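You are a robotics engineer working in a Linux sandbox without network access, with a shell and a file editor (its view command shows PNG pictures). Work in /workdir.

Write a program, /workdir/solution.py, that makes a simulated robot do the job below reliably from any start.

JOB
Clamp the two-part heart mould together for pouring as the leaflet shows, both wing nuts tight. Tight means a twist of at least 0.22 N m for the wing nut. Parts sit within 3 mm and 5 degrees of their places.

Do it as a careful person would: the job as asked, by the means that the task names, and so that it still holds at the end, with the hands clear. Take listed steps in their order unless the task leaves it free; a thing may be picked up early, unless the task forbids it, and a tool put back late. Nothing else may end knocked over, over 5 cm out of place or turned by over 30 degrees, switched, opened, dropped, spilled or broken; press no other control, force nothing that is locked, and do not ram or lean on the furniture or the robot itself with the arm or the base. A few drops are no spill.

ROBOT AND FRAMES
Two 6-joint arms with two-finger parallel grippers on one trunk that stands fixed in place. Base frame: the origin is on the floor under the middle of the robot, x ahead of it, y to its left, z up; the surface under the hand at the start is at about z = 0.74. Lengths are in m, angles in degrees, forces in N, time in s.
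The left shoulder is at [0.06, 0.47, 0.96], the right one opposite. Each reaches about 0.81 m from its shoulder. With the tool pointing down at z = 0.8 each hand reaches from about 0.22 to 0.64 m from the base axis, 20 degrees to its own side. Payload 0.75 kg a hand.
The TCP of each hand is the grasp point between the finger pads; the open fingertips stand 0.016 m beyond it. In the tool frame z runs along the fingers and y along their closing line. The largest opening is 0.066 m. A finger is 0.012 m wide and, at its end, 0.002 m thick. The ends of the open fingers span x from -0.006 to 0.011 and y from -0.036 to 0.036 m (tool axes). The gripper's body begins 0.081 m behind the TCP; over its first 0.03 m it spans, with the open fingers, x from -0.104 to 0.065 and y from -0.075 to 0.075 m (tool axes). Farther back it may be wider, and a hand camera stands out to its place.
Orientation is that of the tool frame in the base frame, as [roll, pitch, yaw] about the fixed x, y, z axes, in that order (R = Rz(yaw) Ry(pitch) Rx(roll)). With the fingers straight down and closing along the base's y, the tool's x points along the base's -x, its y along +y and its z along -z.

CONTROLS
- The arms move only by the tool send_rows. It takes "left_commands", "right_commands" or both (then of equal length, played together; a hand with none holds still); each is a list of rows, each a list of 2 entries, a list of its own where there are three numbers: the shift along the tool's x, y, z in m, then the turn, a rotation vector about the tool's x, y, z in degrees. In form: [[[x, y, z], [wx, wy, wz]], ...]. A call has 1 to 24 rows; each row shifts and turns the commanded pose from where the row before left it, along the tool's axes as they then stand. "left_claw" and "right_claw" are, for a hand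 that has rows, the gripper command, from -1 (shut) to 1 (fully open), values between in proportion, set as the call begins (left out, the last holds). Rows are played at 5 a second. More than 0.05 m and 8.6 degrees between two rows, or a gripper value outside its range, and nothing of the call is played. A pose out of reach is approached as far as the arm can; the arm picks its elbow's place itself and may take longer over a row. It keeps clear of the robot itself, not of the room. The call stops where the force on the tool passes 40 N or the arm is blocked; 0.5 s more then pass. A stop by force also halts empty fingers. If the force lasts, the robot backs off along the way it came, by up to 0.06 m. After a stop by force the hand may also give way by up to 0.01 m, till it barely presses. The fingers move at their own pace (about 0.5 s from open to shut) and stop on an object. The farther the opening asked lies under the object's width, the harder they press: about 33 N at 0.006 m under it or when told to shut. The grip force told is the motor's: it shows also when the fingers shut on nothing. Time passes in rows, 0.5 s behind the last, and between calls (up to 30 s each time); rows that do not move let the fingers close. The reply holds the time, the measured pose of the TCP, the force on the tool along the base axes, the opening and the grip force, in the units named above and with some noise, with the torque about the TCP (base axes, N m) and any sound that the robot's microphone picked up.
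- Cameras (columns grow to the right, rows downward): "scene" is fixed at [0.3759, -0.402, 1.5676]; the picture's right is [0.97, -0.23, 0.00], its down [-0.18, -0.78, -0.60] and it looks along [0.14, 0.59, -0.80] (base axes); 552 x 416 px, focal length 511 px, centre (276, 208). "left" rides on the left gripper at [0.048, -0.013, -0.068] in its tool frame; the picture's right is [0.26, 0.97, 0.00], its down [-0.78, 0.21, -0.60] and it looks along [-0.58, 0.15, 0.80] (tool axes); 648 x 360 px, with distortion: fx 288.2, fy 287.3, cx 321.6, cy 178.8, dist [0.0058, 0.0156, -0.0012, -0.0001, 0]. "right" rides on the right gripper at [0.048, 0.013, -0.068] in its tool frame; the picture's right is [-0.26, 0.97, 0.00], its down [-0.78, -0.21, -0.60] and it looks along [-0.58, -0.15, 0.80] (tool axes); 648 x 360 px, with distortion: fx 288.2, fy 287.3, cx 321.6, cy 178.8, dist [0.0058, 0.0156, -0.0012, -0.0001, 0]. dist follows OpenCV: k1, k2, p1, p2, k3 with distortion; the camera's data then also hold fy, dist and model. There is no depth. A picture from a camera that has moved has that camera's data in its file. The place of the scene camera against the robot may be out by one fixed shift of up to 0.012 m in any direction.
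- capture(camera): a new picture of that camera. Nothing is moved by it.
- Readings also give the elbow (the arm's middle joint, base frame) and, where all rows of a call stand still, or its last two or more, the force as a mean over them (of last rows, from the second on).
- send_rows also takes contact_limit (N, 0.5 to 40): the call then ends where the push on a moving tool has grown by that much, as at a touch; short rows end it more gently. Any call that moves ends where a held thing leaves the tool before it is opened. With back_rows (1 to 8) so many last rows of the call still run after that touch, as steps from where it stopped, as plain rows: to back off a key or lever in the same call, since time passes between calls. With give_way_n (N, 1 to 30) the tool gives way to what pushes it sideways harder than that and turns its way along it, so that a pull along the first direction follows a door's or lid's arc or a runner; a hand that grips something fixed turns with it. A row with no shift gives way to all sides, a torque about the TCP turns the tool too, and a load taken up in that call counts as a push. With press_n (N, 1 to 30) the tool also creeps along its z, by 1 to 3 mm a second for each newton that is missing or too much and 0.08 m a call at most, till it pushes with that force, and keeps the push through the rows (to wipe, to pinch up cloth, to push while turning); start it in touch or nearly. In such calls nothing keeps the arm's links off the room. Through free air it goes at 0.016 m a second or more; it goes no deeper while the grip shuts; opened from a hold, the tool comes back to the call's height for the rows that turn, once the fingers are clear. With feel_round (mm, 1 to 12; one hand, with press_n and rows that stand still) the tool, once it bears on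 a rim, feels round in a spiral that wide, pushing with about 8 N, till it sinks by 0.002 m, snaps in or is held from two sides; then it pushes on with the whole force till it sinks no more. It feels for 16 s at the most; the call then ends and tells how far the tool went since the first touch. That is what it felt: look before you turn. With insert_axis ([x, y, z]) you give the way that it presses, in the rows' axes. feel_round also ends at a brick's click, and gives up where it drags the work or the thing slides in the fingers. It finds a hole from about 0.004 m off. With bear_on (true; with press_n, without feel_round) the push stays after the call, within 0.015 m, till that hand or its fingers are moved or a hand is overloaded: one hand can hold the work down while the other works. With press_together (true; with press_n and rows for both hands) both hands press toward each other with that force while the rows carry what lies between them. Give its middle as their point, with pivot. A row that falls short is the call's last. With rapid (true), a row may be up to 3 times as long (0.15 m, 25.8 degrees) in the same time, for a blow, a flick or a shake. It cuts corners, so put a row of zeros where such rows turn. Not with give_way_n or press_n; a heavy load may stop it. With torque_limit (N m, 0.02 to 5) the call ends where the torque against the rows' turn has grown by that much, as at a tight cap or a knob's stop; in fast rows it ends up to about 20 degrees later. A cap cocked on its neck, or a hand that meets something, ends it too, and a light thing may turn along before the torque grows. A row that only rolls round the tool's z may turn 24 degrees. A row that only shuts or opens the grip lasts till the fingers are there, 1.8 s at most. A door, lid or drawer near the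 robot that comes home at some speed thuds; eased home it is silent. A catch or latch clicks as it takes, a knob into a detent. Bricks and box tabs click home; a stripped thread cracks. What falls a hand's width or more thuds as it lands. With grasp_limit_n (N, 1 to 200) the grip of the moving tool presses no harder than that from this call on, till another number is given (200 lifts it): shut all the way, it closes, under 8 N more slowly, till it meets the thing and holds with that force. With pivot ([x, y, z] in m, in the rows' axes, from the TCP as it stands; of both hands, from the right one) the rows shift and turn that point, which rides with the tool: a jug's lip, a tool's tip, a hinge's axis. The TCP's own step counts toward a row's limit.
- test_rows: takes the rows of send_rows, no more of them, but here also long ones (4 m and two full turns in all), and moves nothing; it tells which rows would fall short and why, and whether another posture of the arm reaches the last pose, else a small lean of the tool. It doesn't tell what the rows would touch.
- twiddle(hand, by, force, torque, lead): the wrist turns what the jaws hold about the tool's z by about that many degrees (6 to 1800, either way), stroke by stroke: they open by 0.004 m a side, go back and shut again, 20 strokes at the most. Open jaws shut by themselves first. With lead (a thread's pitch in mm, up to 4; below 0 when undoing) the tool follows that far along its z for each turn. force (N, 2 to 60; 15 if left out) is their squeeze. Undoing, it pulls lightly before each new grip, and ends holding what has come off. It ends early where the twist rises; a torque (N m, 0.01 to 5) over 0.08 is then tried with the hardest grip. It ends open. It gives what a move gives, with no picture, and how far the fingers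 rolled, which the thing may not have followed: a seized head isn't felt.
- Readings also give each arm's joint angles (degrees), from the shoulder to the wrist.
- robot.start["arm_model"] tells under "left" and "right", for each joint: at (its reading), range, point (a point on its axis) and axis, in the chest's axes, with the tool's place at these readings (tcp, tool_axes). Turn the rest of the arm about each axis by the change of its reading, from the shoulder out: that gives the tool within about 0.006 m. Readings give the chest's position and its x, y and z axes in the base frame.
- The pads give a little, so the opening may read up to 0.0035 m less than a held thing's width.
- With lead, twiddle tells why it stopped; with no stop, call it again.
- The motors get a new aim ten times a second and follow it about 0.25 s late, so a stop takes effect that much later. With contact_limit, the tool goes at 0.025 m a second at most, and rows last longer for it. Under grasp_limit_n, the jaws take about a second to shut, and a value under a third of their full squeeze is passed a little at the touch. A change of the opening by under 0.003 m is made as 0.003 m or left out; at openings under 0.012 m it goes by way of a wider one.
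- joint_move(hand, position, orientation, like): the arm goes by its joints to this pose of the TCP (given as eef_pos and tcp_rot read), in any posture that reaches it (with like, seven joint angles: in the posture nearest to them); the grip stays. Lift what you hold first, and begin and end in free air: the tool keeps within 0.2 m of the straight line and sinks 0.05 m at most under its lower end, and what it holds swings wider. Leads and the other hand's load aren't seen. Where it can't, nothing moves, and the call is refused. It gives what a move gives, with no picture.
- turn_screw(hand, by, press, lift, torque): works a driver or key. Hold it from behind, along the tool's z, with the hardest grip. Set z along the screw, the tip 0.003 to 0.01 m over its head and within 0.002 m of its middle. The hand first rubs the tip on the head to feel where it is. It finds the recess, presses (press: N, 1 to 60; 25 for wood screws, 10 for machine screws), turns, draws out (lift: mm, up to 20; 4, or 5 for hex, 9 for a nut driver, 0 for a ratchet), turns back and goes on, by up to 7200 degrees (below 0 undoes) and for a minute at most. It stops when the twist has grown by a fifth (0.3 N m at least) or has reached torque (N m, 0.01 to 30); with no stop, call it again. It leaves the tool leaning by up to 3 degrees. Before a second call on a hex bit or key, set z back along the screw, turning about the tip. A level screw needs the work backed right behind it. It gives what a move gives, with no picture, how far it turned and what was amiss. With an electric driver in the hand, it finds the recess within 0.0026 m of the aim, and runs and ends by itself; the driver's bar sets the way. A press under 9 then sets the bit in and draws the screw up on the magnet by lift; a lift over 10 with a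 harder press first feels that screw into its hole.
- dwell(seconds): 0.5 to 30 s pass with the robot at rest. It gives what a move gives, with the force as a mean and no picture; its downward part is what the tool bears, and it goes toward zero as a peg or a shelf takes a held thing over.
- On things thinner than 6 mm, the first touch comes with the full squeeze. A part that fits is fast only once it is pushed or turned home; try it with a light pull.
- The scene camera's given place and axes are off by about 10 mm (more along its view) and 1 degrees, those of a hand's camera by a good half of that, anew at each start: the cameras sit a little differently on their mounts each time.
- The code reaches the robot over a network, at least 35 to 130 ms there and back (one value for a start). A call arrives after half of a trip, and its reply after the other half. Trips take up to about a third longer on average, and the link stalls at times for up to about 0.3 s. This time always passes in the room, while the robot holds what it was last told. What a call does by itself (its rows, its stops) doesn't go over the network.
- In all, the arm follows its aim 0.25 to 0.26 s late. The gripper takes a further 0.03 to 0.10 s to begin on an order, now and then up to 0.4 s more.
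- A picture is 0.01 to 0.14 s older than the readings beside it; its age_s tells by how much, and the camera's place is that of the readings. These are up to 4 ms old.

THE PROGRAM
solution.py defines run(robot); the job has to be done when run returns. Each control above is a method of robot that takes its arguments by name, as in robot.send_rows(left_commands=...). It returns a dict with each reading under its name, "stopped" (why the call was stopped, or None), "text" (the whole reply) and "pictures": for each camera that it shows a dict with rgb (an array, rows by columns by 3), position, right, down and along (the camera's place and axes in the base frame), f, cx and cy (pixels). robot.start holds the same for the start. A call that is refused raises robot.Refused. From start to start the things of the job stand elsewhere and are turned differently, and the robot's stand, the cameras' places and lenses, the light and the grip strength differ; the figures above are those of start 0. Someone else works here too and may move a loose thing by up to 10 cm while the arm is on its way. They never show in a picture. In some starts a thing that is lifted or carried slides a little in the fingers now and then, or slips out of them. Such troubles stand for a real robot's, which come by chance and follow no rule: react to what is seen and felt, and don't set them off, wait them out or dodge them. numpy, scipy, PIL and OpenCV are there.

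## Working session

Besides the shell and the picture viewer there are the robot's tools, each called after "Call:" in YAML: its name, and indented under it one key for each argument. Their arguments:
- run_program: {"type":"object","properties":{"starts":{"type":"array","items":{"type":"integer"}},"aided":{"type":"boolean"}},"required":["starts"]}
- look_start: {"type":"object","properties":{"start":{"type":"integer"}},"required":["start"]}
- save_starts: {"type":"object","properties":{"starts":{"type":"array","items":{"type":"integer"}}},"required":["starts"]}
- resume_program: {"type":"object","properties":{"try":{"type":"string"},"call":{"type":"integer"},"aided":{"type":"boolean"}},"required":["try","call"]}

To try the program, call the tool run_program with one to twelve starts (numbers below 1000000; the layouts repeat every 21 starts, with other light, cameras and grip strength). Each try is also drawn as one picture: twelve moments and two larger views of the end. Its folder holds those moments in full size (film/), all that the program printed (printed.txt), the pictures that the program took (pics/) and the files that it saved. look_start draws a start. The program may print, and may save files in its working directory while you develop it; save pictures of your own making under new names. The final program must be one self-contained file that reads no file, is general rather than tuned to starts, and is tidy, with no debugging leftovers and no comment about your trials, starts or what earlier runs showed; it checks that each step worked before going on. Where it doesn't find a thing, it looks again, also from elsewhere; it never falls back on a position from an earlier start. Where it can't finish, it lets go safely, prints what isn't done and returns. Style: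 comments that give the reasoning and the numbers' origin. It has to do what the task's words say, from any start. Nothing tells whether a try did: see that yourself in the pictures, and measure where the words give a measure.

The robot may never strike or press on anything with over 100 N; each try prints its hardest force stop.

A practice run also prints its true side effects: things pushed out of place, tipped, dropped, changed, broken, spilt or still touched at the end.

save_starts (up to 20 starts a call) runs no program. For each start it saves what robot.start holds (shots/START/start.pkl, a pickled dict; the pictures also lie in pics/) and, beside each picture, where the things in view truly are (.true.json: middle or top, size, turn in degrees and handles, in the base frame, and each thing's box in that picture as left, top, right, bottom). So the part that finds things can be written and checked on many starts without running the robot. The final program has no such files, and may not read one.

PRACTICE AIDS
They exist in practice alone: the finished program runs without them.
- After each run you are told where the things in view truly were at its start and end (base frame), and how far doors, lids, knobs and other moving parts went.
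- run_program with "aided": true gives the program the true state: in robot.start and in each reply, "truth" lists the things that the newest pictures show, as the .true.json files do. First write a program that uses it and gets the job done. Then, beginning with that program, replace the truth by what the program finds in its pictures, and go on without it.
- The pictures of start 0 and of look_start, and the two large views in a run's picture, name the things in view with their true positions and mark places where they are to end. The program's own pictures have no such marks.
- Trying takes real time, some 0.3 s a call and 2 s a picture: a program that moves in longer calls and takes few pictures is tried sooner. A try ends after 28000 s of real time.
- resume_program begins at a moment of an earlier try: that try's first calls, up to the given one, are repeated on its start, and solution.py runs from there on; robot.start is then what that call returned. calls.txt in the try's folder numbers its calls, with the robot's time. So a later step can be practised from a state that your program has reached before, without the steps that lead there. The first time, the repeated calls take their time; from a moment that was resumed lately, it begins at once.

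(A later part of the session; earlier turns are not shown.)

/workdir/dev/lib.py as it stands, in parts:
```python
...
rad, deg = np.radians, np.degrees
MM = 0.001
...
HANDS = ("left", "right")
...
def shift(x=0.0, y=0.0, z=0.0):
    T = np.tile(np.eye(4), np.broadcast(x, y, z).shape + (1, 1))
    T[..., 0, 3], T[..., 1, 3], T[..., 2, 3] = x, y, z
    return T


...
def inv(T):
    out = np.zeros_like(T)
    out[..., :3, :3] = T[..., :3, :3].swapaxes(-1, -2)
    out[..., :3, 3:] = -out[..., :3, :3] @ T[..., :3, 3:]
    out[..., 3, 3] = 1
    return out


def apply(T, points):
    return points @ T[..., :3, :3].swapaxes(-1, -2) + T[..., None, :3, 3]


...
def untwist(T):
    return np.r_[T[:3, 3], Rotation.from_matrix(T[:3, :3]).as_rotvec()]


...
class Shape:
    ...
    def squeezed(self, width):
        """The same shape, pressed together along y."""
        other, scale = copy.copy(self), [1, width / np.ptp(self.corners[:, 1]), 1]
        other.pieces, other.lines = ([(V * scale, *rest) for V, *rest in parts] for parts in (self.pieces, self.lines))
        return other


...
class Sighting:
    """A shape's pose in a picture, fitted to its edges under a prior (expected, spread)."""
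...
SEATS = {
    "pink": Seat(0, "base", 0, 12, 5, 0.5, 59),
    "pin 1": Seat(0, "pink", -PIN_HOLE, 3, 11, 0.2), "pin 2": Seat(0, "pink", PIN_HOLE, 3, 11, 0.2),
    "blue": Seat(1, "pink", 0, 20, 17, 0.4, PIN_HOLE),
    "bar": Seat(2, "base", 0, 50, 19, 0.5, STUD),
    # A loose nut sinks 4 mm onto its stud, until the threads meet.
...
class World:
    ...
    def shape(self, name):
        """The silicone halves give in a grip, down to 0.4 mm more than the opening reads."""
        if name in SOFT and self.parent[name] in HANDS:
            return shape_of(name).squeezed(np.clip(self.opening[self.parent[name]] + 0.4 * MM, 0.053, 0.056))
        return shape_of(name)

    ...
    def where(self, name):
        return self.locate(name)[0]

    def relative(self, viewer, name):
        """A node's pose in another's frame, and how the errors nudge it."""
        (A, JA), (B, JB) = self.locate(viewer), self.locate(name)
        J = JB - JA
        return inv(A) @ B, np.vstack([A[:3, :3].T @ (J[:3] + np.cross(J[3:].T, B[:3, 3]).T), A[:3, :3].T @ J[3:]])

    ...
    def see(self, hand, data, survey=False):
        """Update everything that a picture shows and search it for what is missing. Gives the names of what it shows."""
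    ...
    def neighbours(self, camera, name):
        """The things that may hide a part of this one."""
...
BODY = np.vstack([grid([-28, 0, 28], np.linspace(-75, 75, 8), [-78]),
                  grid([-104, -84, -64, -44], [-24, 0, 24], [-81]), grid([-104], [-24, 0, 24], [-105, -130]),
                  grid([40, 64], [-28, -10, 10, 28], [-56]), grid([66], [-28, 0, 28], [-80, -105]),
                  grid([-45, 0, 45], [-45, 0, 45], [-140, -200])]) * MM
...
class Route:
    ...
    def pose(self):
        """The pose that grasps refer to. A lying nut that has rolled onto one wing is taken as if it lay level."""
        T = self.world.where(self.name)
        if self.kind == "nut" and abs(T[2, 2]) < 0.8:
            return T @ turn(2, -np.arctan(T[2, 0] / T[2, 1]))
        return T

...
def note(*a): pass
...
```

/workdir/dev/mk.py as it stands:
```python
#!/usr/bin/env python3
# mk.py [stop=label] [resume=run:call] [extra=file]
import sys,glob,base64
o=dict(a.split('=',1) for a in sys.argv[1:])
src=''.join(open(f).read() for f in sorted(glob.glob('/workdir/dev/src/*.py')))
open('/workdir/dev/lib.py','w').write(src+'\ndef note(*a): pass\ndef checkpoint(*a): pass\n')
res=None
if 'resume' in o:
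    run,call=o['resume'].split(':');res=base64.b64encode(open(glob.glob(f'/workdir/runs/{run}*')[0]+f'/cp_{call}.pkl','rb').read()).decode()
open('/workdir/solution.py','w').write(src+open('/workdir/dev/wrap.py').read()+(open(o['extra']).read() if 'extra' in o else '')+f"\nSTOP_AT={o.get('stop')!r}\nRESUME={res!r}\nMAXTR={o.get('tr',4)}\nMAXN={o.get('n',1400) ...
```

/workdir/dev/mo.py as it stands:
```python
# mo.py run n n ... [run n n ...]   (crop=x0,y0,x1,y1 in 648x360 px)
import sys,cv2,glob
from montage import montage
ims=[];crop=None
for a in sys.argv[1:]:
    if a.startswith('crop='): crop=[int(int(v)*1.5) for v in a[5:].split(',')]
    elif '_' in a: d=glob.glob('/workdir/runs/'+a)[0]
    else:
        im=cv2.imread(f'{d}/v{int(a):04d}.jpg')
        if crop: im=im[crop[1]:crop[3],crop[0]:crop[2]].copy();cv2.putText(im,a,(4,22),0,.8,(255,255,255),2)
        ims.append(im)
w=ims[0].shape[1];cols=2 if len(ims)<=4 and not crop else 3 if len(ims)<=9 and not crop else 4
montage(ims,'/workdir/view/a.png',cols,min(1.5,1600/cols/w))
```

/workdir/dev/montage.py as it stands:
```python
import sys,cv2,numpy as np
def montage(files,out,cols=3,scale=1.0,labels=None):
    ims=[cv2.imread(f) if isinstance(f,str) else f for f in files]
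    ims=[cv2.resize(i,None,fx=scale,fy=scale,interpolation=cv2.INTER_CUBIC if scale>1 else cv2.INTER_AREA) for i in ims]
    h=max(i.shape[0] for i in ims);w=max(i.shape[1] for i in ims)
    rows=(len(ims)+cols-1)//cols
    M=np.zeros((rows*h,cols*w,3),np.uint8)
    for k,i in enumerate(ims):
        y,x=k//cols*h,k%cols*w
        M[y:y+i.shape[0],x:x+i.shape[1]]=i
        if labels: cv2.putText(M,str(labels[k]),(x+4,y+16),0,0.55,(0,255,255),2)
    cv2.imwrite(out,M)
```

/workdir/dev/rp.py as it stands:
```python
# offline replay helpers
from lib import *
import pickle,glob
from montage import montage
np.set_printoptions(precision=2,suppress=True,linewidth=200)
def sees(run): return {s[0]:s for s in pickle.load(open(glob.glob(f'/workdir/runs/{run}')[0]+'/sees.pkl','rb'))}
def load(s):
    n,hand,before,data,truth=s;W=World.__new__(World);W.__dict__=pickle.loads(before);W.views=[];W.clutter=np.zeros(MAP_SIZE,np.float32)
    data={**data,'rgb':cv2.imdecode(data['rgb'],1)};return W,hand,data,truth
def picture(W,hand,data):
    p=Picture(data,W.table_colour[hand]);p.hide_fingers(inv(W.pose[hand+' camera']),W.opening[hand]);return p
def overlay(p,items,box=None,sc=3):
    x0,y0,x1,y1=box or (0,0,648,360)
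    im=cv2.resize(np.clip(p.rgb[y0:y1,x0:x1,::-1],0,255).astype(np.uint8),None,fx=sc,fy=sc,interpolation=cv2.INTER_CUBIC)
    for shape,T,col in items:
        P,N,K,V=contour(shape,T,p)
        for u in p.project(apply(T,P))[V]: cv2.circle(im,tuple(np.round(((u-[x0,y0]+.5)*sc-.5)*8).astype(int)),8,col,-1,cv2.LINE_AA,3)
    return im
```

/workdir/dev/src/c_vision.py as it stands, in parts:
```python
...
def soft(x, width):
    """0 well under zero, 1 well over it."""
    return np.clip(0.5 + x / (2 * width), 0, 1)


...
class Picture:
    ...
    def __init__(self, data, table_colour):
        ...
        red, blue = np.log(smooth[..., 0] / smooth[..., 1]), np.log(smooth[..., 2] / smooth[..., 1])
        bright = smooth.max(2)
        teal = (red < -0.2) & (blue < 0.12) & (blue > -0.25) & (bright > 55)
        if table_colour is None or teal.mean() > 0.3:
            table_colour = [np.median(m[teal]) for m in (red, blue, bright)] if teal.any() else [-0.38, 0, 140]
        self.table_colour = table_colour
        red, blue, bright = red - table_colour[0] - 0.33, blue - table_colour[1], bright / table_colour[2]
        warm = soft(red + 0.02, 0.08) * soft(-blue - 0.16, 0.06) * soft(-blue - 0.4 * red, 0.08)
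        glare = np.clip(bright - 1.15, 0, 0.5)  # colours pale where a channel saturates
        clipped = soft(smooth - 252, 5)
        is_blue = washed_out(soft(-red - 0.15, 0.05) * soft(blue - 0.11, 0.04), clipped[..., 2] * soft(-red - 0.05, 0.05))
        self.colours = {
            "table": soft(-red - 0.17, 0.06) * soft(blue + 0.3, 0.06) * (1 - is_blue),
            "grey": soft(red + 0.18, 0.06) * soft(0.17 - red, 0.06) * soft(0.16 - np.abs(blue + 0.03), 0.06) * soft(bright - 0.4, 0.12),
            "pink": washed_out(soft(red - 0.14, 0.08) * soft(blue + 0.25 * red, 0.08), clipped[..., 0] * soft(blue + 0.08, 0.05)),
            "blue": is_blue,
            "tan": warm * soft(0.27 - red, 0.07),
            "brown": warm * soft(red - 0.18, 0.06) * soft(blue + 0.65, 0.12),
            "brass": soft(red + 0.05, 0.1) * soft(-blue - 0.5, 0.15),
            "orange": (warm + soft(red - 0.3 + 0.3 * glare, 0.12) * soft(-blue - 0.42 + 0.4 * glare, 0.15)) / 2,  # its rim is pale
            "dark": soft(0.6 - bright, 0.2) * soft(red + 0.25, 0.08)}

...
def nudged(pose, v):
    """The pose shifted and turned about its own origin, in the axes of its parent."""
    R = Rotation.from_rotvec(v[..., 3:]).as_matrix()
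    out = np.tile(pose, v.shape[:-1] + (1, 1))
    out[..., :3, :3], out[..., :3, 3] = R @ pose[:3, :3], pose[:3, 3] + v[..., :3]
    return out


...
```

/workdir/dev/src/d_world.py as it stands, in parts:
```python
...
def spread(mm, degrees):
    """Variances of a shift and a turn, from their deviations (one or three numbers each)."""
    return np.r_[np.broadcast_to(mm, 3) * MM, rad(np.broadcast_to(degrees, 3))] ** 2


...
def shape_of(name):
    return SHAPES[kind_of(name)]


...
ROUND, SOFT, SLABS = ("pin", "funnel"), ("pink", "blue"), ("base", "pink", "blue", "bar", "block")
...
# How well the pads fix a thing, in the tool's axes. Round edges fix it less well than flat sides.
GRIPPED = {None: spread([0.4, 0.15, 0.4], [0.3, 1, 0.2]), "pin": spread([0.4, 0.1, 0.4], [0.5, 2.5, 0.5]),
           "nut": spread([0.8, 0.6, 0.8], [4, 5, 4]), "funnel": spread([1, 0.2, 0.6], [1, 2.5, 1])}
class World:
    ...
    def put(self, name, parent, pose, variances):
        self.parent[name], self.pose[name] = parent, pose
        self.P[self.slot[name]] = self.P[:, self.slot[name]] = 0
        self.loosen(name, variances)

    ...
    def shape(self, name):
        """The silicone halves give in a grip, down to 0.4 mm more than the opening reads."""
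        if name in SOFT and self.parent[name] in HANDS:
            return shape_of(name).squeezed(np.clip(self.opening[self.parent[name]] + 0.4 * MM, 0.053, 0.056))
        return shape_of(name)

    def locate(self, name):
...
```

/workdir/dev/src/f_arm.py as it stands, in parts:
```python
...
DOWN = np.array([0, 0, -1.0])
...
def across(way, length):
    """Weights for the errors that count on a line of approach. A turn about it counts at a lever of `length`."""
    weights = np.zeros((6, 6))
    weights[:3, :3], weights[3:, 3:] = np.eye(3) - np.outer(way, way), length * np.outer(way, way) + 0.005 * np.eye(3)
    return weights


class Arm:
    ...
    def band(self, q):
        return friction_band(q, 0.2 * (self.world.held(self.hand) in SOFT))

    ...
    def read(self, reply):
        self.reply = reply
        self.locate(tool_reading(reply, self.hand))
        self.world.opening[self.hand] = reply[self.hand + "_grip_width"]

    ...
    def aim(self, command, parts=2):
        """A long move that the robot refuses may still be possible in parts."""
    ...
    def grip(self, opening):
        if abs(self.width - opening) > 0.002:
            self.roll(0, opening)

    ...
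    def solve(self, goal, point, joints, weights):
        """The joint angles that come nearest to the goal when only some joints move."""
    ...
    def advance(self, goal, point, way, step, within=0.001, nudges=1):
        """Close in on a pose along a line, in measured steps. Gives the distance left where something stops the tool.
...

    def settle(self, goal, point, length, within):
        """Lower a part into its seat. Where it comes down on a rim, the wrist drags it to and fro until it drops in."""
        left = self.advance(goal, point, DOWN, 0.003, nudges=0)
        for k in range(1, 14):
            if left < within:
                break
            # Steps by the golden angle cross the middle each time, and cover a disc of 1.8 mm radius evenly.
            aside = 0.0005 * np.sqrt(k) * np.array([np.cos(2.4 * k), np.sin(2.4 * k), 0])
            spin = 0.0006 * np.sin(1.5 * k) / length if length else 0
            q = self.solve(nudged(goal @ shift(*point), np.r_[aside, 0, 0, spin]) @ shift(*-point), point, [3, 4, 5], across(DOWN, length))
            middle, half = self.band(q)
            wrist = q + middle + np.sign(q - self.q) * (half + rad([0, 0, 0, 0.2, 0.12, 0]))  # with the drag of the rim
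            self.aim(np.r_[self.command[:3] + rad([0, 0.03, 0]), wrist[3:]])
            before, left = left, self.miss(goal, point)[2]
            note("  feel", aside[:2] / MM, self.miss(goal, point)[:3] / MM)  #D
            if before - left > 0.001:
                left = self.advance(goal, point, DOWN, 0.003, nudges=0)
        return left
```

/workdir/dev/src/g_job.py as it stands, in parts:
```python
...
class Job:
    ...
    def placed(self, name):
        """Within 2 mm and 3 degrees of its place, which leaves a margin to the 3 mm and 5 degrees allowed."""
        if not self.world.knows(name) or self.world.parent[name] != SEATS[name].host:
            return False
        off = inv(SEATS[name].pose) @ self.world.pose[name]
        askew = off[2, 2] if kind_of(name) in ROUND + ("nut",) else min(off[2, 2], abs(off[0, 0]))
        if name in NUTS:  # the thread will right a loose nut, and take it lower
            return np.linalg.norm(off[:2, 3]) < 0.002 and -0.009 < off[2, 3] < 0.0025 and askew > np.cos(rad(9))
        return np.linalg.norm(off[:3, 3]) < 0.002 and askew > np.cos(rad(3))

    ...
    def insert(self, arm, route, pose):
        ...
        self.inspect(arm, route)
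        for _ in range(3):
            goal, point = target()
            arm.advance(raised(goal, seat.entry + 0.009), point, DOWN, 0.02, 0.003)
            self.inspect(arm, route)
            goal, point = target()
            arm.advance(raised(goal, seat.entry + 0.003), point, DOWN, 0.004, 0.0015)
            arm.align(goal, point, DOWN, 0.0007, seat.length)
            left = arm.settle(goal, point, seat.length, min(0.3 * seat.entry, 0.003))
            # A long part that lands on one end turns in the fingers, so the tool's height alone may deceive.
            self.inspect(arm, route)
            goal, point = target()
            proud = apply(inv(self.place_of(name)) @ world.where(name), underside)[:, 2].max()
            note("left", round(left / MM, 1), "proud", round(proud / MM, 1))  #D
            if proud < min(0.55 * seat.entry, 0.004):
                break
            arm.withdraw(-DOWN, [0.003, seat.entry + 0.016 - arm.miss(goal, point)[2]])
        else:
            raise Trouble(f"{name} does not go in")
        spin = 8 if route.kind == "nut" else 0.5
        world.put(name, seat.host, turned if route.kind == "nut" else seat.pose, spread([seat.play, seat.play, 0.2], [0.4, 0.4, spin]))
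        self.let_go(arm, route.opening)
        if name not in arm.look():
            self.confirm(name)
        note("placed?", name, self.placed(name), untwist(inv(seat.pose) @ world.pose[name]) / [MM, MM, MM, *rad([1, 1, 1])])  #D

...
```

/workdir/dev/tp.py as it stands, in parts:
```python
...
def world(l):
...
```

View /workdir/view/a.png

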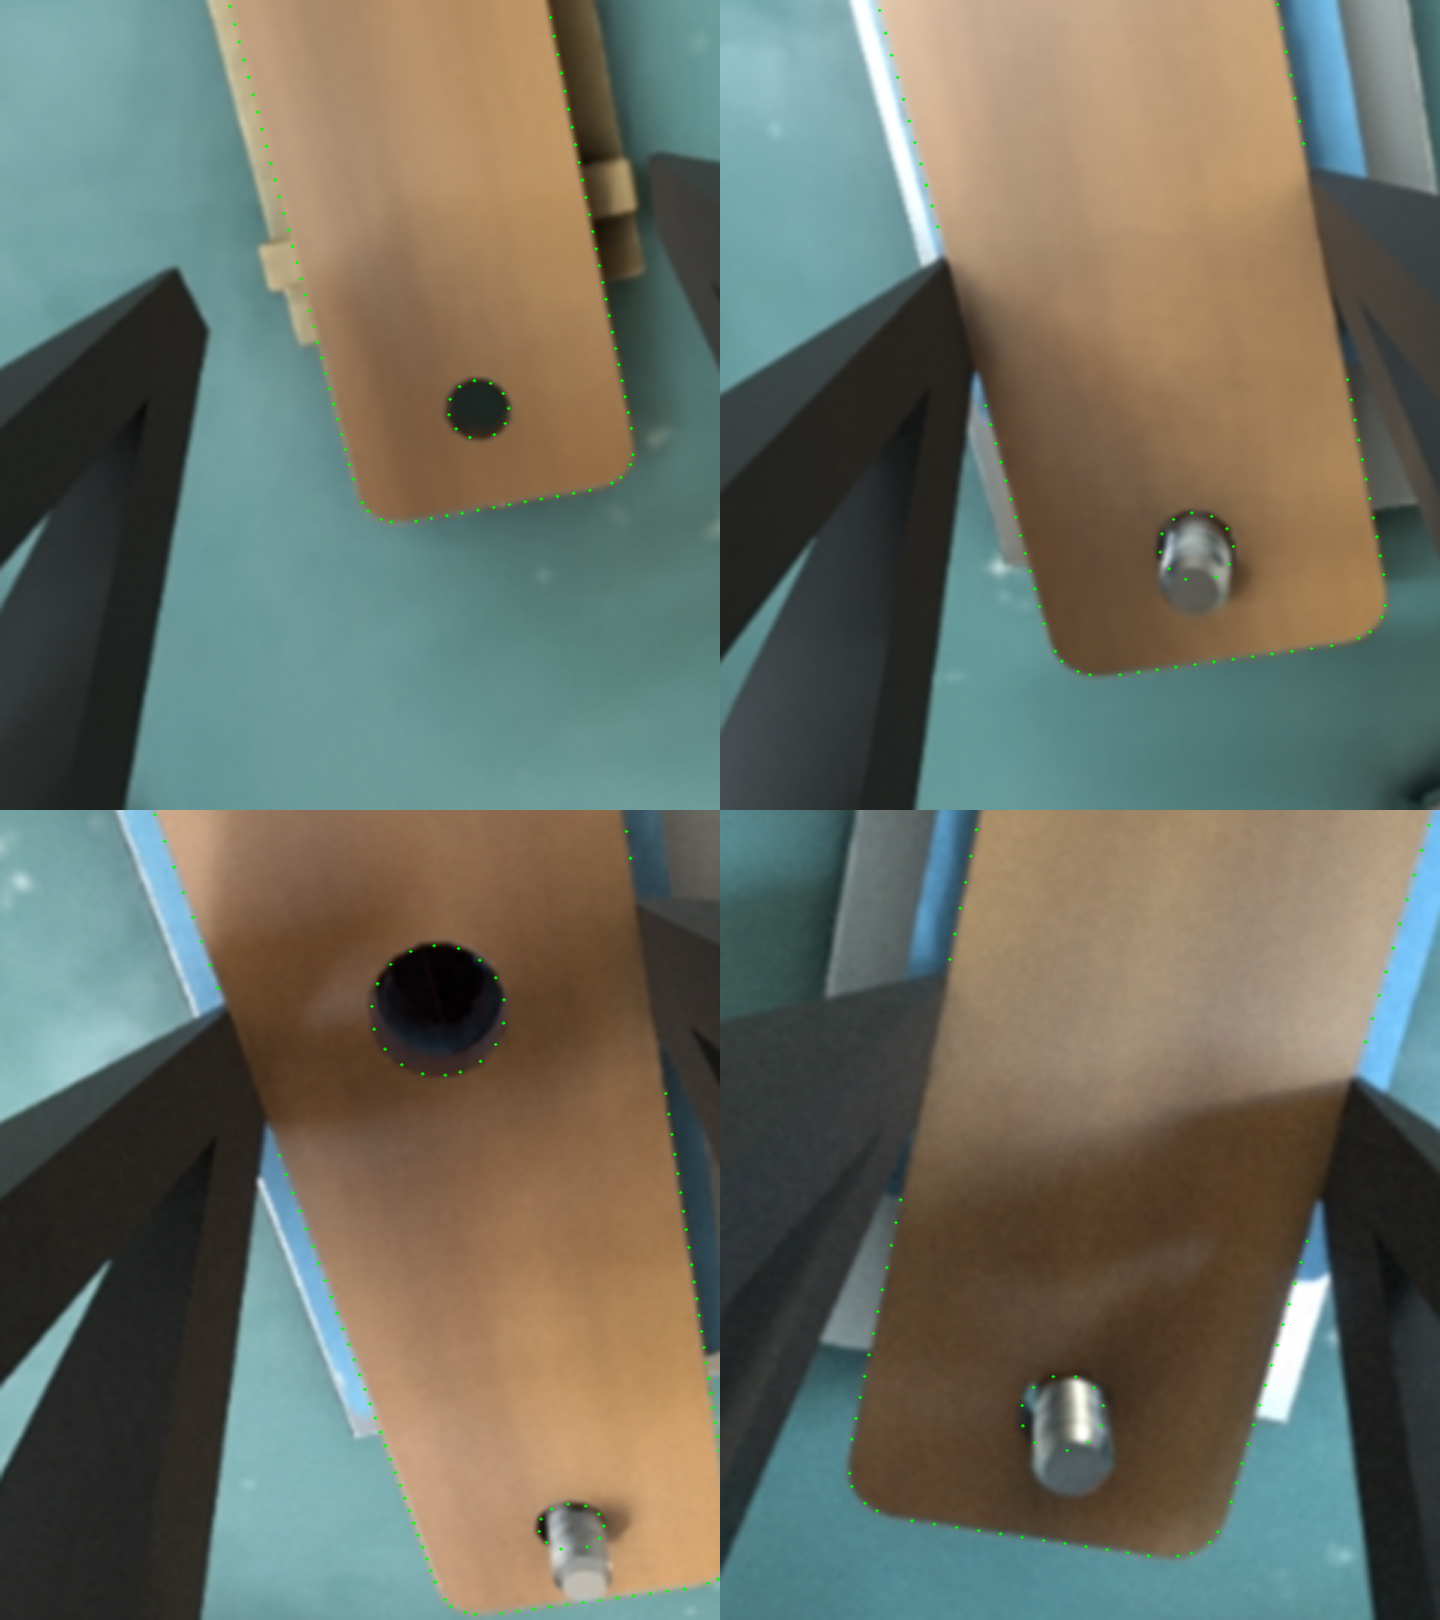

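```bash
cd /workdir/dev
python3 - <<'E'
p='src/c_vision.py';s=open(p).read()
s=s.replace('''"brown": warm * soft(red - 0.18, 0.06) * soft(blue + 0.65, 0.12),''','''"brown": (pale + warm * soft(red - 0.18, 0.06) * soft(blue + 0.65, 0.12)) / 2,''')
s=s.replace('''"orange": (warm + soft(''','''"orange": (pale + soft(''').replace(" / 2,  # its rim is pale"," / 2,")
s=s.replace('''        glare = np.clip(bright''','''        pale = soft(red, 0.08) * soft(-blue - 0.25 * red - 0.02, 0.05)  # a warm colour under gloss
        glare = np.clip(bright''')
open(p,'w').write(s)

p='src/d_world.py';s=open(p).read()
s=s.replace('''        """The silicone halves give in a grip, down to 0.4 mm more than the opening reads."""
        if name in SOFT and self.parent[name] in HANDS:
            return shape_of(name).squeezed(np.clip(self.opening[self.parent[name]] + 0.4 * MM, 0.053, 0.056))
        return shape_of(name)
''','''        """The silicone halves give by 2 mm in a grip."""
        return shape_of(name).squeezed(53.9 * MM) if name in SOFT and self.parent[name] in HANDS else shape_of(name)
''')
s=s.replace('GRIPPED = {None: spread([0.4, 0.15, 0.4], [0.3, 1, 0.2])','GRIPPED = {None: spread([1, 0.15, 0.4], [0.4, 1, 0.25])')
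open(p,'w').write(s)

p='src/f_arm.py';s=open(p).read()
i=s.index('    def settle(')
s=s[:i]+'''    def settle(self, goal, point, length, within, least=0):
        """Lower a part into its seat. Where it comes down on a rim, the wrist drags it to and fro until it drops in."""
        left, drag = self.advance(goal, point, DOWN, 0.003, nudges=0), 0.001
        for k in range(1, 15):
            if left < within and k > least:
                break
            # Steps by the golden angle cross the middle each time, and cover a disc of 2 mm radius evenly.
            aside, start = 0.00055 * np.sqrt(k) * np.array([np.cos(2.4 * k), np.sin(2.4 * k)]), self.miss(goal, point)[:2]
            way, spin = aside - start, 0.001 * np.sin(1.5 * k) / length if length else 0
            pulled = np.r_[aside + drag * way / np.linalg.norm(way), 0, 0, 0, spin]
            q = self.solve(nudged(goal @ shift(*point), pulled) @ shift(*-point), point, [3, 4, 5], across(DOWN, length))
            middle, half = self.band(q)
            self.aim(np.r_[self.command[:3] + rad([0, 0.015, 0]), (q + middle + np.sign(q - self.q) * half)[3:]])
            miss, before = self.miss(goal, point), left
            # The wrist yields about 1 mm to a newton, so it has to aim beyond the spot by as much as the rim drags.
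            left, drag = miss[2], np.clip(drag + 0.6 * (aside - miss[:2]) @ way / np.linalg.norm(way), 0, 0.0035)
            note("  feel", aside / MM, miss[:3] / MM, round(drag / MM, 1))  #D
            if before - left > 0.001:
                left = self.advance(goal, point, DOWN, 0.003, nudges=0)
        if drag != 0.001:  # take the strain off the part
            middle, half = self.band(self.q)
            self.aim(np.r_[self.command[:3], (self.q + middle)[3:]])
        return left
'''
open(p,'w').write(s)

p='src/g_job.py';s=open(p).read()
s=s.replace('''            left = arm.settle(goal, point, seat.length, min(0.3 * seat.entry, 0.003))
''','''            # The bar can hang on the studs 2 mm short of its seat, which is too little to feel. So it is always wriggled.
            left = arm.settle(goal, point, seat.length, min(0.45 * seat.entry, 0.003), 6 * (name == "bar"))
''')
s=s.replace('''        world.put(name, seat.host, turned if route.kind == "nut" else seat.pose, spread([seat.play, seat.play, 0.2], [0.4, 0.4, spin]))
''','''        unsure = spread([seat.play, seat.play, 1.5 if name == "bar" else 0.2], [0.4, 0.4, spin])
        world.put(name, seat.host, turned if route.kind == "nut" else seat.pose, unsure)
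''')
s=s.replace('''        return np.linalg.norm(off[:3, 3]) < 0.002 and askew''','''        return np.linalg.norm(off[:2, 3]) < 0.002 and abs(off[2, 3]) < 0.0015 and askew''')
open(p,'w').write(s)
E
./mk.py resume=032_start10:232 n=520 tr=3; OMP_NUM_THREADS=1 python3 tv.py | cut -c1-90 | grep -v "missing \[\]"
```

```text
030_start45 0.2s/pic missing ['funnel'] max [6.1  3.72 0.39 1.96 0.58] {'base': array([-1.
```

Call:
resume_program:
  try: "032_start10"
  call: 232
  aided: true

```text
start 10: the program ran to its end; ended at 575 s after 254 calls; force stops 0; side effects: hm nut0 is still touched; hm nut0 does not stay where it was left; picture: runs/033_start10/film.png
truly, at the start (base frame, m): clamp base middle [0.335, 0.02, 0.774], turned 94.0 degrees; pink mould half middle [0.392, 0.24, 0.75], turned 77.0 degrees; core pin middle [0.563, -0.148, 0.765], turned -86.0 degrees; core pin middle [0.566, -0.188, 0.765], turned -86.0 degrees; blue mould half middle [0.561, 0.213, 0.749], turned -141.0 degrees; clamp bar middle [0.541, 0.026, 0.756], turned -116.0 degrees; pouring funnel middle [0.665, -0.174, 0.765], turned -120.0 degrees; wing nut middle [0.463, -0.233, 0.748], turned 49.0 degrees; wing nut middle [0.376, -0.15, 0.748], turned 73.0 degrees; parts block middle [0.566, -0.193, 0.75], turned -86.0 degrees; clamp bar rest middle [0.541, 0.026, 0.746], turned -116.0 degrees; cottage ridge beam middle [0.514, 0.41, 0.746], turned -90.0 degrees
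truly, at the end (base frame, m): clamp base middle [0.335, 0.02, 0.774], turned 94.0 degrees; pink mould half middle [0.335, 0.02, 0.762], turned -86.0 degrees; blue mould half middle [0.334, 0.021, 0.781], turned 93.0 degrees; clamp bar middle [0.335, 0.02, 0.796], turned -86.0 degrees; pouring funnel middle [0.665, -0.174, 0.765], turned -120.0 degrees; wing nut middle [0.244, 0.048, 0.788], turned 100.0 degrees; wing nut middle [0.34, -0.058, 0.808], turned -65.0 degrees; clamp bar rest middle [0.54, 0.027, 0.746], turned -116.0 degrees; parts block middle [0.569, -0.191, 0.75], turned -87.0 degrees
```

```bash
cd /workdir/dev; grep -v travel ../runs/033_start10/out.txt | cut -c1-210
```

```text
 232 ===== bar t=0 real=249
 232 route bar right 5.7 False [50.  0. 18.] 25.0
 236   see r base:0.80/106[-1.3 -0.4  0.1  0.3  0.1] blue!:0.30/155 bar:0.57/64[-1.   0.5 -0.1  0.   0.1] nut 2!:0.03/34
 240   see r pink!:0.21/34 bar:0.67/111[-1.4  0.3 -0.1 -0.   0.1]
 243   see r bar:0.68/117[-1.6  0.2 -0.  -0.   0.2]
 244   advance [(-0.3, -0.6, -0.6)]
 244   align [0.9]
 247   advance [(-1.8, -3.7, 8.2), (-0.2, -0.8, 3.7), (-1.1, -0.5, -0.2)]
 247   align [1.2]
 248 width 0.043
 252   see r bar^:0.66/107[-2.1 -0.4 -0.5  0.7  0.5]
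 252 destination [0.33 0.02 0.79] True
 255   see r base:0.98/18[-1.5 -0.5  0.1  0.3  0.1] bar^:0.88/105[-1.7 -0.9  0.3 -0.1  0.3]
 256   advance [(-0.4, -0.0, -0.9)]
 258   see r base:0.97/17[-1.5 -0.5  0.1  0.3  0.1] bar^:0.92/104[-1.5 -0.7  0.3  0.2 -0.8]
 259   advance [(0.5, 1.5, 1.3)]
 262   align [1.6, 1.0, 1.2, 0.6]
 264   advance [(1.0, 0.7, 19.3), (1.3, 0.9, 19.4)]
 265   feel [-0.41  0.37] [ 1.06  1.05 19.5 ] 2.0
 266   feel [ 0.07 -0.77] [-0.63 -1.93 16.12] 1.2
 270   advance [(-0.6, -0.9, 10.5), (0.8, 0.2, 7.1), (0.4, 0.0, 3.5), (0.6, -0.1, 0.5)]
 271   feel [0.58 0.76] [ 0.88 -0.08  0.27] 1.7
 272   feel [-1.08 -0.19] [-0.27 -0.23  0.96] 2.1
 273   feel [ 1.04 -0.66] [ 0.66 -0.12  0.48] 2.5
 274   feel [-0.35  1.3 ] [0.54 0.1  1.41] 3.4
 277   see r base:0.47/49[-1.6 -0.4  0.1  0.3  0.1] bar^:0.91/100[-0.3 -0.5 -0.1 -0.6 -0.3]
 277 left 1.4 proud 2.8
 283   see r base:0.92/67[-1.6 -0.5  0.1  0.3  0.1] bar:0.94/110[-1.3 -0.3 -0.  -0.3  0.1]
 283 placed? bar True [ 0.08 -0.28  0.4  -0.03 -0.06  0.35]
 283 ===== nut 1 t=256.1 real=372
 283 route nut 1 right 6.7 False [ 0. 11. 17.] 65.0
 287   see r base:0.83/21[-1.6 -0.4  0.   0.3  0.1] pink!:0.07/31 nut 1:0.95/87[-1.4  0.1  0.2 -0.2  0. ]
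 290   see r base!:0.96/13 nut 1:0.92/117[-1.5  0.1  0.2 -0.1  0. ]
 291   advance [(0.4, 0.4, 0.9)]
 291   align [0.6]
 294   advance [(5.2, -0.8, 9.8), (2.4, -0.6, 4.9), (0.7, 0.1, -0.3)]
 294   align [0.8]
 295 width 0.0377
 299   see r pink!:0.12/32 nut 1^:0.93/101[-1.7  0.1  0.6 -0.3 -0.2]
 299 destination [ 0.33 -0.18  0.74] False
 302   see r nut 1^:0.68/77[-1.1 -0.4  1.1  0.1 -0.5]
 305   advance [(-0.1, 0.8, 23.0), (0.2, 0.4, 8.5), (-0.2, 0.1, 0.2)]
 309   advance [(-0.3, -0.6, 4.1), (-0.0, -0.4, 0.9), (0.1, -0.3, 0.9), (0.2, -0.1, 0.8)]
 315   see r base!:0.59/13 nut 1:0.84/67[-2.9 -1.5  0.5  0.   0. ]
 315 route nut 1 right 0.0 False [ 0. -3. 26.] 0.0
 318   see r base!:0.53/20 bar!:0.00/34 nut 1:0.82/62[-3.  -1.6  0.5  0.   0. ]
 321   see r base!:0.99/11 bar!:0.00/34 nut 1:0.84/78[-3.  -1.6  0.5  0.   0. ]
 322   advance [(1.3, 0.4, -0.3)]
 323   align [1.4, 0.4]
 326   advance [(0.5, -0.3, 9.5), (0.7, -0.1, 3.4), (1.0, 0.2, 0.3)]
 327   align [1.0, 0.5]
 328 width 0.0377
 332   see r bar!:0.00/45 nut 1^:0.85/79[-2.6 -1.5 -0.2  1.   2. ]
 332 destination [ 0.34 -0.06  0.81] True
 336   see r base:0.74/71[-3.2 -2.2  0.   0.2  0.1] nut 1^:0.64/78[-3.8 -2.3  0.1  0.7 -1.8]
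 337   advance [(0.8, 0.1, -0.3)]
 339   see r base:0.89/58[-3.2 -2.2  0.   0.2  0.1] nut 1!^:0.33/78
 340   advance [(1.2, 0.3, 1.4)]
 342   align [1.3, 0.7, 0.6]
 344   advance [(0.7, -0.3, 3.5), (1.0, -0.4, 3.2)]
 345   feel [-0.41  0.37] [ 0.78 -0.87  0.8 ] 2.0
 345   advance []
 348   see r base:0.95/52[-3.2 -2.2  0.   0.2  0.1] nut 1!^:0.12/78
 348 left 0.8 proud 0.9
 354   see r base:0.73/86[-3.2 -2.2  0.   0.2  0.1] pink!:0.25/75 nut 1!:0.26/69
 358   see r base:0.90/117[-3.2 -2.2  0.   0.2  0.1] pink!:0.02/39 nut 1:0.71/61[-3.4 -2.2 -1.   0.1  0.1]
 358 placed? nut 1 True [ -0.23  -0.02   0.01  -0.14  -0.08 158.88]
 358 ===== run 1 t=340.6 real=539
 358 station nut 1 right 0.0 0.0
 363   see r base:0.65/77[-3.3 -2.2  0.   0.2  0.1] nut 1:0.76/68[-3.5 -2.2 -0.9  0.1  0.2]
 367   advance [(0.2, 0.4, 28.2), (0.7, 0.6, 16.4), (0.7, 0.8, 5.0), (0.9, 0.9, 0.3)]
 370   see r base:0.77/27[-3.3 -2.2  0.   0.2  0.1] blue!:0.04/59 nut 1:0.75/85[-3.5 -2.1 -0.7  0.1  0.2]
 370 stroke -17 gap 7.21 [ 0.45  1.21 -0.35]
 371   rolled True 164.5 0.5 0.0217 [-0.16, 0.13, 0.02]
 375   see r base:0.89/80[-3.3 -2.2  0.   0.2  0.1] nut 1:0.80/83[-3.5 -2.1  0.3  0.2  0.2]
 375 stroke -58 gap 7.22 [-0.89 -0.05 -0.28]
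 376   rolled True 164.0 0.6 0.0217 [-0.02, 0.0, 0.02]
 380   see r base:0.90/90[-3.3 -2.2 -0.   0.2  0.1] nut 1:0.76/82[-3.6 -2.1 -0.1  0.5  0.3]
 380 stroke -55 gap 6.88 [ 0.22  0.75 -0.06]
 381   rolled True 164.5 0.5 0.022 [-0.01, 0.03, 0.03]
 385   see r base:0.90/71[-3.3 -2.2 -0.   0.1  0.1] nut 1:0.78/82[-3.6 -2.2  0.3 -0.3  0.3]
 385 stroke -60 gap 6.29 [-0.48 -0.43  0.01]
 386   rolled True 162.7 0.2 0.022 [-0.05, 0.08, 0.01]
 390   see r base:0.90/86[-3.3 -2.2 -0.   0.1  0.1] nut 1:0.74/83[-3.6 -2.2 -0.2  0.5  0.4]
 390 stroke -56 gap 5.81 [-0.87  0.58  0.17]
 391   rolled True 164.8 0.2 0.0217 [-0.03, 0.07, 0.0]
 395   see r base:0.89/72[-3.3 -2.2 -0.   0.1  0.1] nut 1:0.77/83[-3.7 -2.2  0.3  0.5  0.4]
 395 stroke -61 gap 5.29 [-1.5   0.04  0.5 ]
 396   rolled True 161.6 0.6 0.0217 [0.11, -0.13, 0.04]
 400   see r base:0.89/82[-3.3 -2.1 -0.   0.1  0.1] nut 1:0.80/81[-3.7 -2.2  0.7  0.1  0.4]
 400 stroke -59 gap 4.71 [-0.32  0.01  1.05]
 401   rolled True 163.8 0.7 0.0217 [-0.06, 0.0, 0.03]
 405   see r base:0.89/82[-3.3 -2.1 -0.   0.1  0.1] nut 1:0.74/83[-3.7 -2.2  0.1  0.2  0.4]
 405 stroke -59 gap 4.11 [0.58 0.63 1.25]
 406   rolled True 163.3 0.5 0.022 [-0.17, 0.05, 0.05]
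 410   see r base:0.91/88[-3.3 -2.1 -0.   0.1  0.1] nut 1:0.73/83[-3.7 -2.2  0.5  0.1  0.4]
 410 stroke -56 gap 3.52 [-0.06  0.17  1.15]
 411   rolled True 164.5 0.5 0.022 [-0.03, -0.05, 0.04]
 415   see r base:0.90/84[-3.3 -2.1 -0.   0.1  0.1] nut 1:0.77/82[-3.7 -2.2  1.  -0.1  0.4]
 415 stroke -58 gap 3.01 [-0.18  0.41  0.85]
 416   rolled True 164.4 0.6 0.0217 [0.06, -0.11, 0.07]
 420   see r base:0.91/86[-3.3 -2.1 -0.   0.1  0.1] nut 1:0.74/83[-3.7 -2.2  0.3 -0.4  0.5]
 420 stroke -57 gap 2.35 [-0.36  0.75  0.82]
 421   rolled True 164.4 0.6 0.0217 [-0.12, 0.05, 0.06]
 425   see r base:0.89/81[-3.3 -2.1 -0.1  0.1  0.1] nut 1:0.75/83[-3.7 -2.2  0.7  0.6  0.5]
 425 stroke -59 gap 1.71 [-0.5   1.12  0.71]
 426   rolled True 163.6 0.7 0.022 [-0.18, 0.11, 0.05]
 430   see r base:0.89/81[-3.4 -2.1 -0.1  0.1  0.1] nut 1:0.75/82[-3.7 -2.2  0.2  0.2  0.5]
 430 stroke -59 gap 1.22 [-0.88  0.51  1.04]
 431   rolled True 162.2 0.2 0.022 [0.12, -0.02, 0.02]
 435   see r base:0.89/79[-3.4 -1.1 -0.1  0.1  0.1] nut 1:0.65/83[-2.8 -1.3  0.6  0.6  0.5]
 435 stroke -60 gap 0.68 [-0.23  2.49  1.29]
 438 ===== nut 2 t=486.6 real=877
 438 route nut 2 right 7.0 False [ 0. 11. 18.] 60.0
 442   upset block
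 442   see r base:0.69/54[-3.4 -1.1 -0.1  0.1  0.1] pink!:0.38/34 nut 2:0.95/89[-3.5 -1.6  0.1  0.6 -0. ]
 445   upset bar
 445   see r base:0.78/47[-3.4 -1.1 -0.1  0.1  0.1] pink!:0.39/36 nut 1!:0.34/47 nut 2:0.93/115[-3.5 -1.5  0.2  0.5 -0. ]
 446   advance [(0.7, 0.7, 0.9)]
 446   align [1.0]
 449   advance [(4.6, -3.5, 9.6), (2.2, -0.9, 5.0), (0.7, -0.5, -0.1)]
 449   align [0.8]
 450 width 0.0377
 454   see r base:0.73/42[-3.4 -1.1 -0.1  0.1  0.1] nut 1!:0.38/47 nut 2^:0.92/103[-4.5 -1.5 -0.  -0.4 -0.3]
 454 destination [0.23 0.04 0.74] False
 458   see r base!:0.81/9 pink!:0.44/39 nut 2^:0.76/76[-4.3 -1.8 -0.2 -0.5 -1.2]
 458 REFUSED it found no way there; nothing moved [ 80.52  44.82  76.28 -32.72  54.34 -91.63] {'hand': 'right', 'position': [0.23903423154265485, 0.05395391071689226, 0.7912907415598704], 'like': [79.9619525778
 458 REFUSED it found no way there; nothing moved [ 80.52  44.82  76.28 -32.72  54.34 -91.63] {'hand': 'right', 'position': [0.23874187643301334, 0.051526471388238626, 0.7970137792925283], 'like': [80.111700752
 458 REFUSED it found no way there; nothing moved [ 80.52  44.82  76.28 -32.72  54.34 -91.63] {'hand': 'right', 'position': [0.23859704055708364, 0.050288914854224265, 0.799868896891712], 'like': [80.1865748395
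 458 TROUBLE joint_move was refused: it found no way there; nothing moved
 460 destination [0.23 0.04 0.74] False
 463   see r base!:0.93/8 nut 2^:0.76/76[-4.2 -2.6  0.1  0.3 -1.5]
 463 REFUSED it found no way there; nothing moved [ 80.19  44.93  75.44 -31.28  54.56 -92.72] {'hand': 'right', 'position': [0.23864933077294315, 0.049404347838017615, 0.7887588981233551], 'like': [80.065997341
 463 REFUSED it found no way there; nothing moved [ 80.19  44.93  75.44 -31.28  54.56 -92.72] {'hand': 'right', 'position': [0.23887974583611998, 0.05171760881590981, 0.7973896161971346], 'like': [80.0161802470
 464 REFUSED it found no way there; nothing moved [ 80.05  45.33  75.39 -31.51  54.44 -92.56] {'hand': 'right', 'position': [0.23887974583611998, 0.05171760881590981, 0.7973896161971346], 'like': [80.0161802470
 464 TROUBLE joint_move was refused: it found no way there; nothing moved
 466 destination [0.23 0.04 0.74] False
 469   see r base!:0.94/8 nut 2^:0.78/75[-4.9 -1.8  0.9  0.2 -1.3]
 469 REFUSED it found no way there; nothing moved [ 80.19  45.    75.74 -31.14  54.59 -92.67] {'hand': 'right', 'position': [0.23942695737377503, 0.05409917731234937, 0.790402994951547], 'like': [80.07278791667
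 469 REFUSED it found no way there; nothing moved [ 80.19  45.    75.74 -31.14  54.59 -92.67] {'hand': 'right', 'position': [0.23872751362184746, 0.05192752476765383, 0.7962381612531355], 'like': [80.0306882470
 469 REFUSED it found no way there; nothing moved [ 80.19  45.    75.74 -31.14  54.59 -92.67] {'hand': 'right', 'position': [0.23835516118280392, 0.05081716180936402, 0.799141619308749], 'like': [80.00963841218
 469 TROUBLE joint_move was refused: it found no way there; nothing moved
 471 destination [0.23 0.04 0.74] False
 474   see r base!:0.88/8 nut 2^:0.78/75[-4.7 -2.   0.6  0.4 -1.4]
 474 REFUSED it found no way there; nothing moved [ 80.23  44.99  75.68 -31.27  54.8  -92.86] {'hand': 'right', 'position': [0.2383546351299293, 0.05009415143787577, 0.7873558830946821], 'like': [79.84775104717
 474 REFUSED it found no way there; nothing moved [ 80.23  44.99  75.68 -31.27  54.8  -92.86] {'hand': 'right', 'position': [0.23862699335911738, 0.04979246132873549, 0.7946320253761953], 'like': [79.8589066565
 474 REFUSED it found no way there; nothing moved [ 80.23  44.99  75.68 -31.27  54.8  -92.86] {'hand': 'right', 'position': [0.2387488016399859, 0.04960474223263811, 0.7982651103622904], 'like': [79.86448446124
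 474 TROUBLE joint_move was refused: it found no way there; nothing moved
 474 END t=574.3 real=1068
```

```bash
cd /workdir/dev
cat > t1.py <<'E'
from rp import *
S=sees('033_start10')
for n in sorted(S):
    if n>=354 and n<460:
        W,hand,data,truth=load(S[n]);W.see(hand,data)
        p=picture(W,hand,data);T0=W.relative(hand+' camera','nut 1')[0]
        s=Sighting(p,W.shape('nut 1'),T0,np.diag(spread(3,3)),W.neighbours(hand+' camera','nut 1'),reaches=(3,2,2))
        print(n,[(t['name'][:9],t['centre'][2],t['yaw'],t['tilt'],t['foot_top_z']) for t in truth if t['name'] in('clamp bar','wing nut') and t['centre'][2]>.79],'est bottom %.1f'%(W.where('nut 1')[2,3]*1e3),'free',(untwist(inv(T0)@s.pose)[:3]*1e3).round(1),'bar',(untwist(inv(SEATS['bar'].pose)@W.pose['bar'])/[MM,MM,MM,*rad([1,1,1])]).round(1)[[2,4]])
W,hand,data,truth=load(S[458]);T=W.where(hand);print(T);P=apply(T,BODY);print(P[np.argsort(P[:,0])[:6]]*1e3, P[np.argsort(P[:,2])[:4]]*1e3)
E
OMP_NUM_THREADS=1 python3 t1.py; python3 mo.py 033_start10 339 348 354 358 370 400 435 445 458; grep -h REFUSED ../runs/03[12]*/out.txt | cut -c1-230
```

```text
354 [('clamp bar', 0.794, -85.0, 0, [0.79, 0.798]), ('wing nut', 0.816, 73.0, 0, [0.805, 0.826])] est bottom 804.6 free [-0.   0.5  1.6] bar [ 0.6 -0.1]
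358 [('clamp bar', 0.794, -85.0, 0, [0.79, 0.798]), ('wing nut', 0.816, 73.0, 0, [0.805, 0.826])] est bottom 804.5 free [0.  0.6 2.5] bar [ 0.7 -0.1]
363 [('clamp bar', 0.794, -85.0, 0, [0.79, 0.798]), ('wing nut', 0.816, 73.0, 0, [0.805, 0.826])] est bottom 804.6 free [ 0.9 -0.3  2.1] bar [ 0.6 -0.1]
370 [('clamp bar', 0.794, -85.0, 0, [0.79, 0.798]), ('wing nut', 0.816, 73.0, 0, [0.805, 0.826])] est bottom 804.8 free [ 0.6 -0.2  1.1] bar [ 0.5 -0.1]
375 [('clamp bar', 0.794, -85.0, 0, [0.79, 0.798]), ('wing nut', 0.815, -70.0, 0, [0.805, 0.826])] est bottom 804.8 free [-0.8  0.2  1.3] bar [ 0.5 -0.1]
380 [('clamp bar', 0.794, -85.0, 0, [0.79, 0.798]), ('wing nut', 0.815, 112.0, 0, [0.804, 0.825])] est bottom 804.4 free [ 1.  -0.2  1.5] bar [ 0.6 -0.1]
385 [('clamp bar', 0.794, -85.0, 0, [0.79, 0.798]), ('wing nut', 0.814, -68.0, 0, [0.804, 0.825])] est bottom 803.8 free [-0.9  0.2  1.2] bar [ 0.6 -0.1]
390 [('clamp bar', 0.794, -85.0, 0, [0.79, 0.798]), ('wing nut', 0.814, 114.0, 0, [0.803, 0.824])] est bottom 803.3 free [ 0.8 -0.1  1.1] bar [ 0.6 -0.1]
395 [('clamp bar', 0.794, -85.0, 0, [0.79, 0.798]), ('wing nut', 0.813, -67.0, 0, [0.802, 0.823])] est bottom 802.8 free [-0.6  0.1  0.9] bar [ 0.7 -0. ]
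400 [('clamp bar', 0.794, -85.0, 0, [0.79, 0.798]), ('wing nut', 0.812, 114.0, 0, [0.802, 0.823])] est bottom 802.2 free [ 0.6 -0.1  0.8] bar [ 0.7 -0. ]
405 [('clamp bar', 0.794, -85.0, 0, [0.79, 0.798]), ('wing nut', 0.812, -69.0, 0, [0.801, 0.822])] est bottom 801.6 free [-0.6  0.1  0.9] bar [ 0.7 -0. ]
410 [('clamp bar', 0.794, -85.0, 0, [0.79, 0.798]), ('wing nut', 0.811, 111.0, 0, [0.801, 0.822])] est bottom 801.0 free [ 0.8 -0.2  1.1] bar [ 0.7 -0. ]
415 [('clamp bar', 0.794, -85.0, 0, [0.79, 0.798]), ('wing nut', 0.81, -68.0, 0, [0.8, 0.821])] est bottom 800.5 free [-0.9  0.3  1.2] bar [ 0.7 -0. ]
420 [('clamp bar', 0.794, -85.0, 0, [0.79, 0.798]), ('wing nut', 0.81, 113.0, 0, [0.799, 0.82])] est bottom 799.8 free [ 0.4 -0.   0.7] bar [ 0.8 -0. ]
425 [('clamp bar', 0.794, -85.0, 0, [0.79, 0.798]), ('wing nut', 0.809, -67.0, 0, [0.799, 0.82])] est bottom 799.2 free [-0.6  0.2  0.9] bar [ 0.8 -0. ]
430 [('clamp bar', 0.794, -85.0, 0, [0.79, 0.798]), ('wing nut', 0.809, 113.0, 0, [0.798, 0.819])] est bottom 798.7 free [ 0.5 -0.2  0.8] bar [ 0.8 -0. ]
435 [('clamp bar', 0.796, -86.0, 2, [0.789, 0.803]), ('wing nut', 0.808, -65.0, 0, [0.797, 0.818])] est bottom 798.1 free [-0.4  0.   0.7] bar [ 0.8 -0. ]
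442 [('clamp bar', 0.796, -86.0, 2, [0.789, 0.803]), ('wing nut', 0.808, -65.0, 0, [0.797, 0.818])] est bottom 798.1 free [-0.3  0.5 -0.6] bar [ 0.8 -0. ]
445 [('clamp bar', 0.796, -86.0, 2, [0.789, 0.803]), ('wing nut', 0.808, -65.0, 0, [0.797, 0.818])] est bottom 798.1 free [-1.5 -0.4 -1.6] bar [ 2.6 -2.2]
454 [('clamp bar', 0.796, -86.0, 2, [0.789, 0.803]), ('wing nut', 0.808, -65.0, 0, [0.797, 0.818])] est bottom 798.0 free [-0.5 -0.  -0.7] bar [ 2.6 -2.1]
458 [('clamp bar', 0.796, -86.0, 2, [0.789, 0.803]), ('wing nut', 0.808, -65.0, 0, [0.797, 0.818])] est bottom 798.0 free [ 0. -0.  0.] bar [ 2.6 -2.1]
[[ 0.87  0.17  0.46  0.23]
 [ 0.16 -0.99  0.06  0.05]
 [ 0.47  0.02 -0.88  0.8 ]
 [ 0.    0.    0.    1.  ]]
[[ 79.42  44.41 865.96]
 [ 83.51  20.76 866.39]
 [ 87.59  -2.88 866.82]
 [ 90.98  46.   843.85]
 [ 94.86  70.01 955.  ]
 [ 95.06  22.36 844.28]] [[102.07  47.53 822.62]
 [106.15  23.89 823.05]
 [110.23   0.24 823.48]
 [119.47  50.71 831.94]]
 208 REFUSED it found no way there; nothing moved [-31.43  51.59  58.59  11.11  65.04 109.23] {'hand': 'left', 'position': [0.3354359855303061, 0.015000713703787083, 0.8778041828808043], 'like': [56.929837331042, 31.77554437359495
 408 REFUSED it found no way there; nothing moved [  34.9    54.91   54.85  -16.18   37.46 -151.59] {'hand': 'right', 'position': [0.47227327116836504, -0.1763059912207725, 0.8744789750346058], 'like': [23.772716548456362, 41.4012
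 408 REFUSED it found no way there; nothing moved [  34.9    54.91   54.85  -16.18   37.46 -151.59] {'hand': 'right', 'position': [0.5615298468705265, -0.16178578582171282, 0.8338341426522995], 'like': [29.333485944280696, 46.8578
 284 REFUSED it found no way there; nothing moved [-35.73  39.58  83.55  19.03  45.05 118.82] {'hand': 'left', 'position': [0.4110782619913218, -0.013278575096119405, 0.9238234339483364], 'like': [50.31107270325327, 48.13167152774
 285 REFUSED it found no way there; nothing moved [-42.81  45.38  61.93   3.59  63.56   2.74] {'hand': 'left', 'position': [0.4110782619913218, -0.013278575096119405, 0.9238234339483364], 'like': [50.31107270325327, 48.13167152774
```

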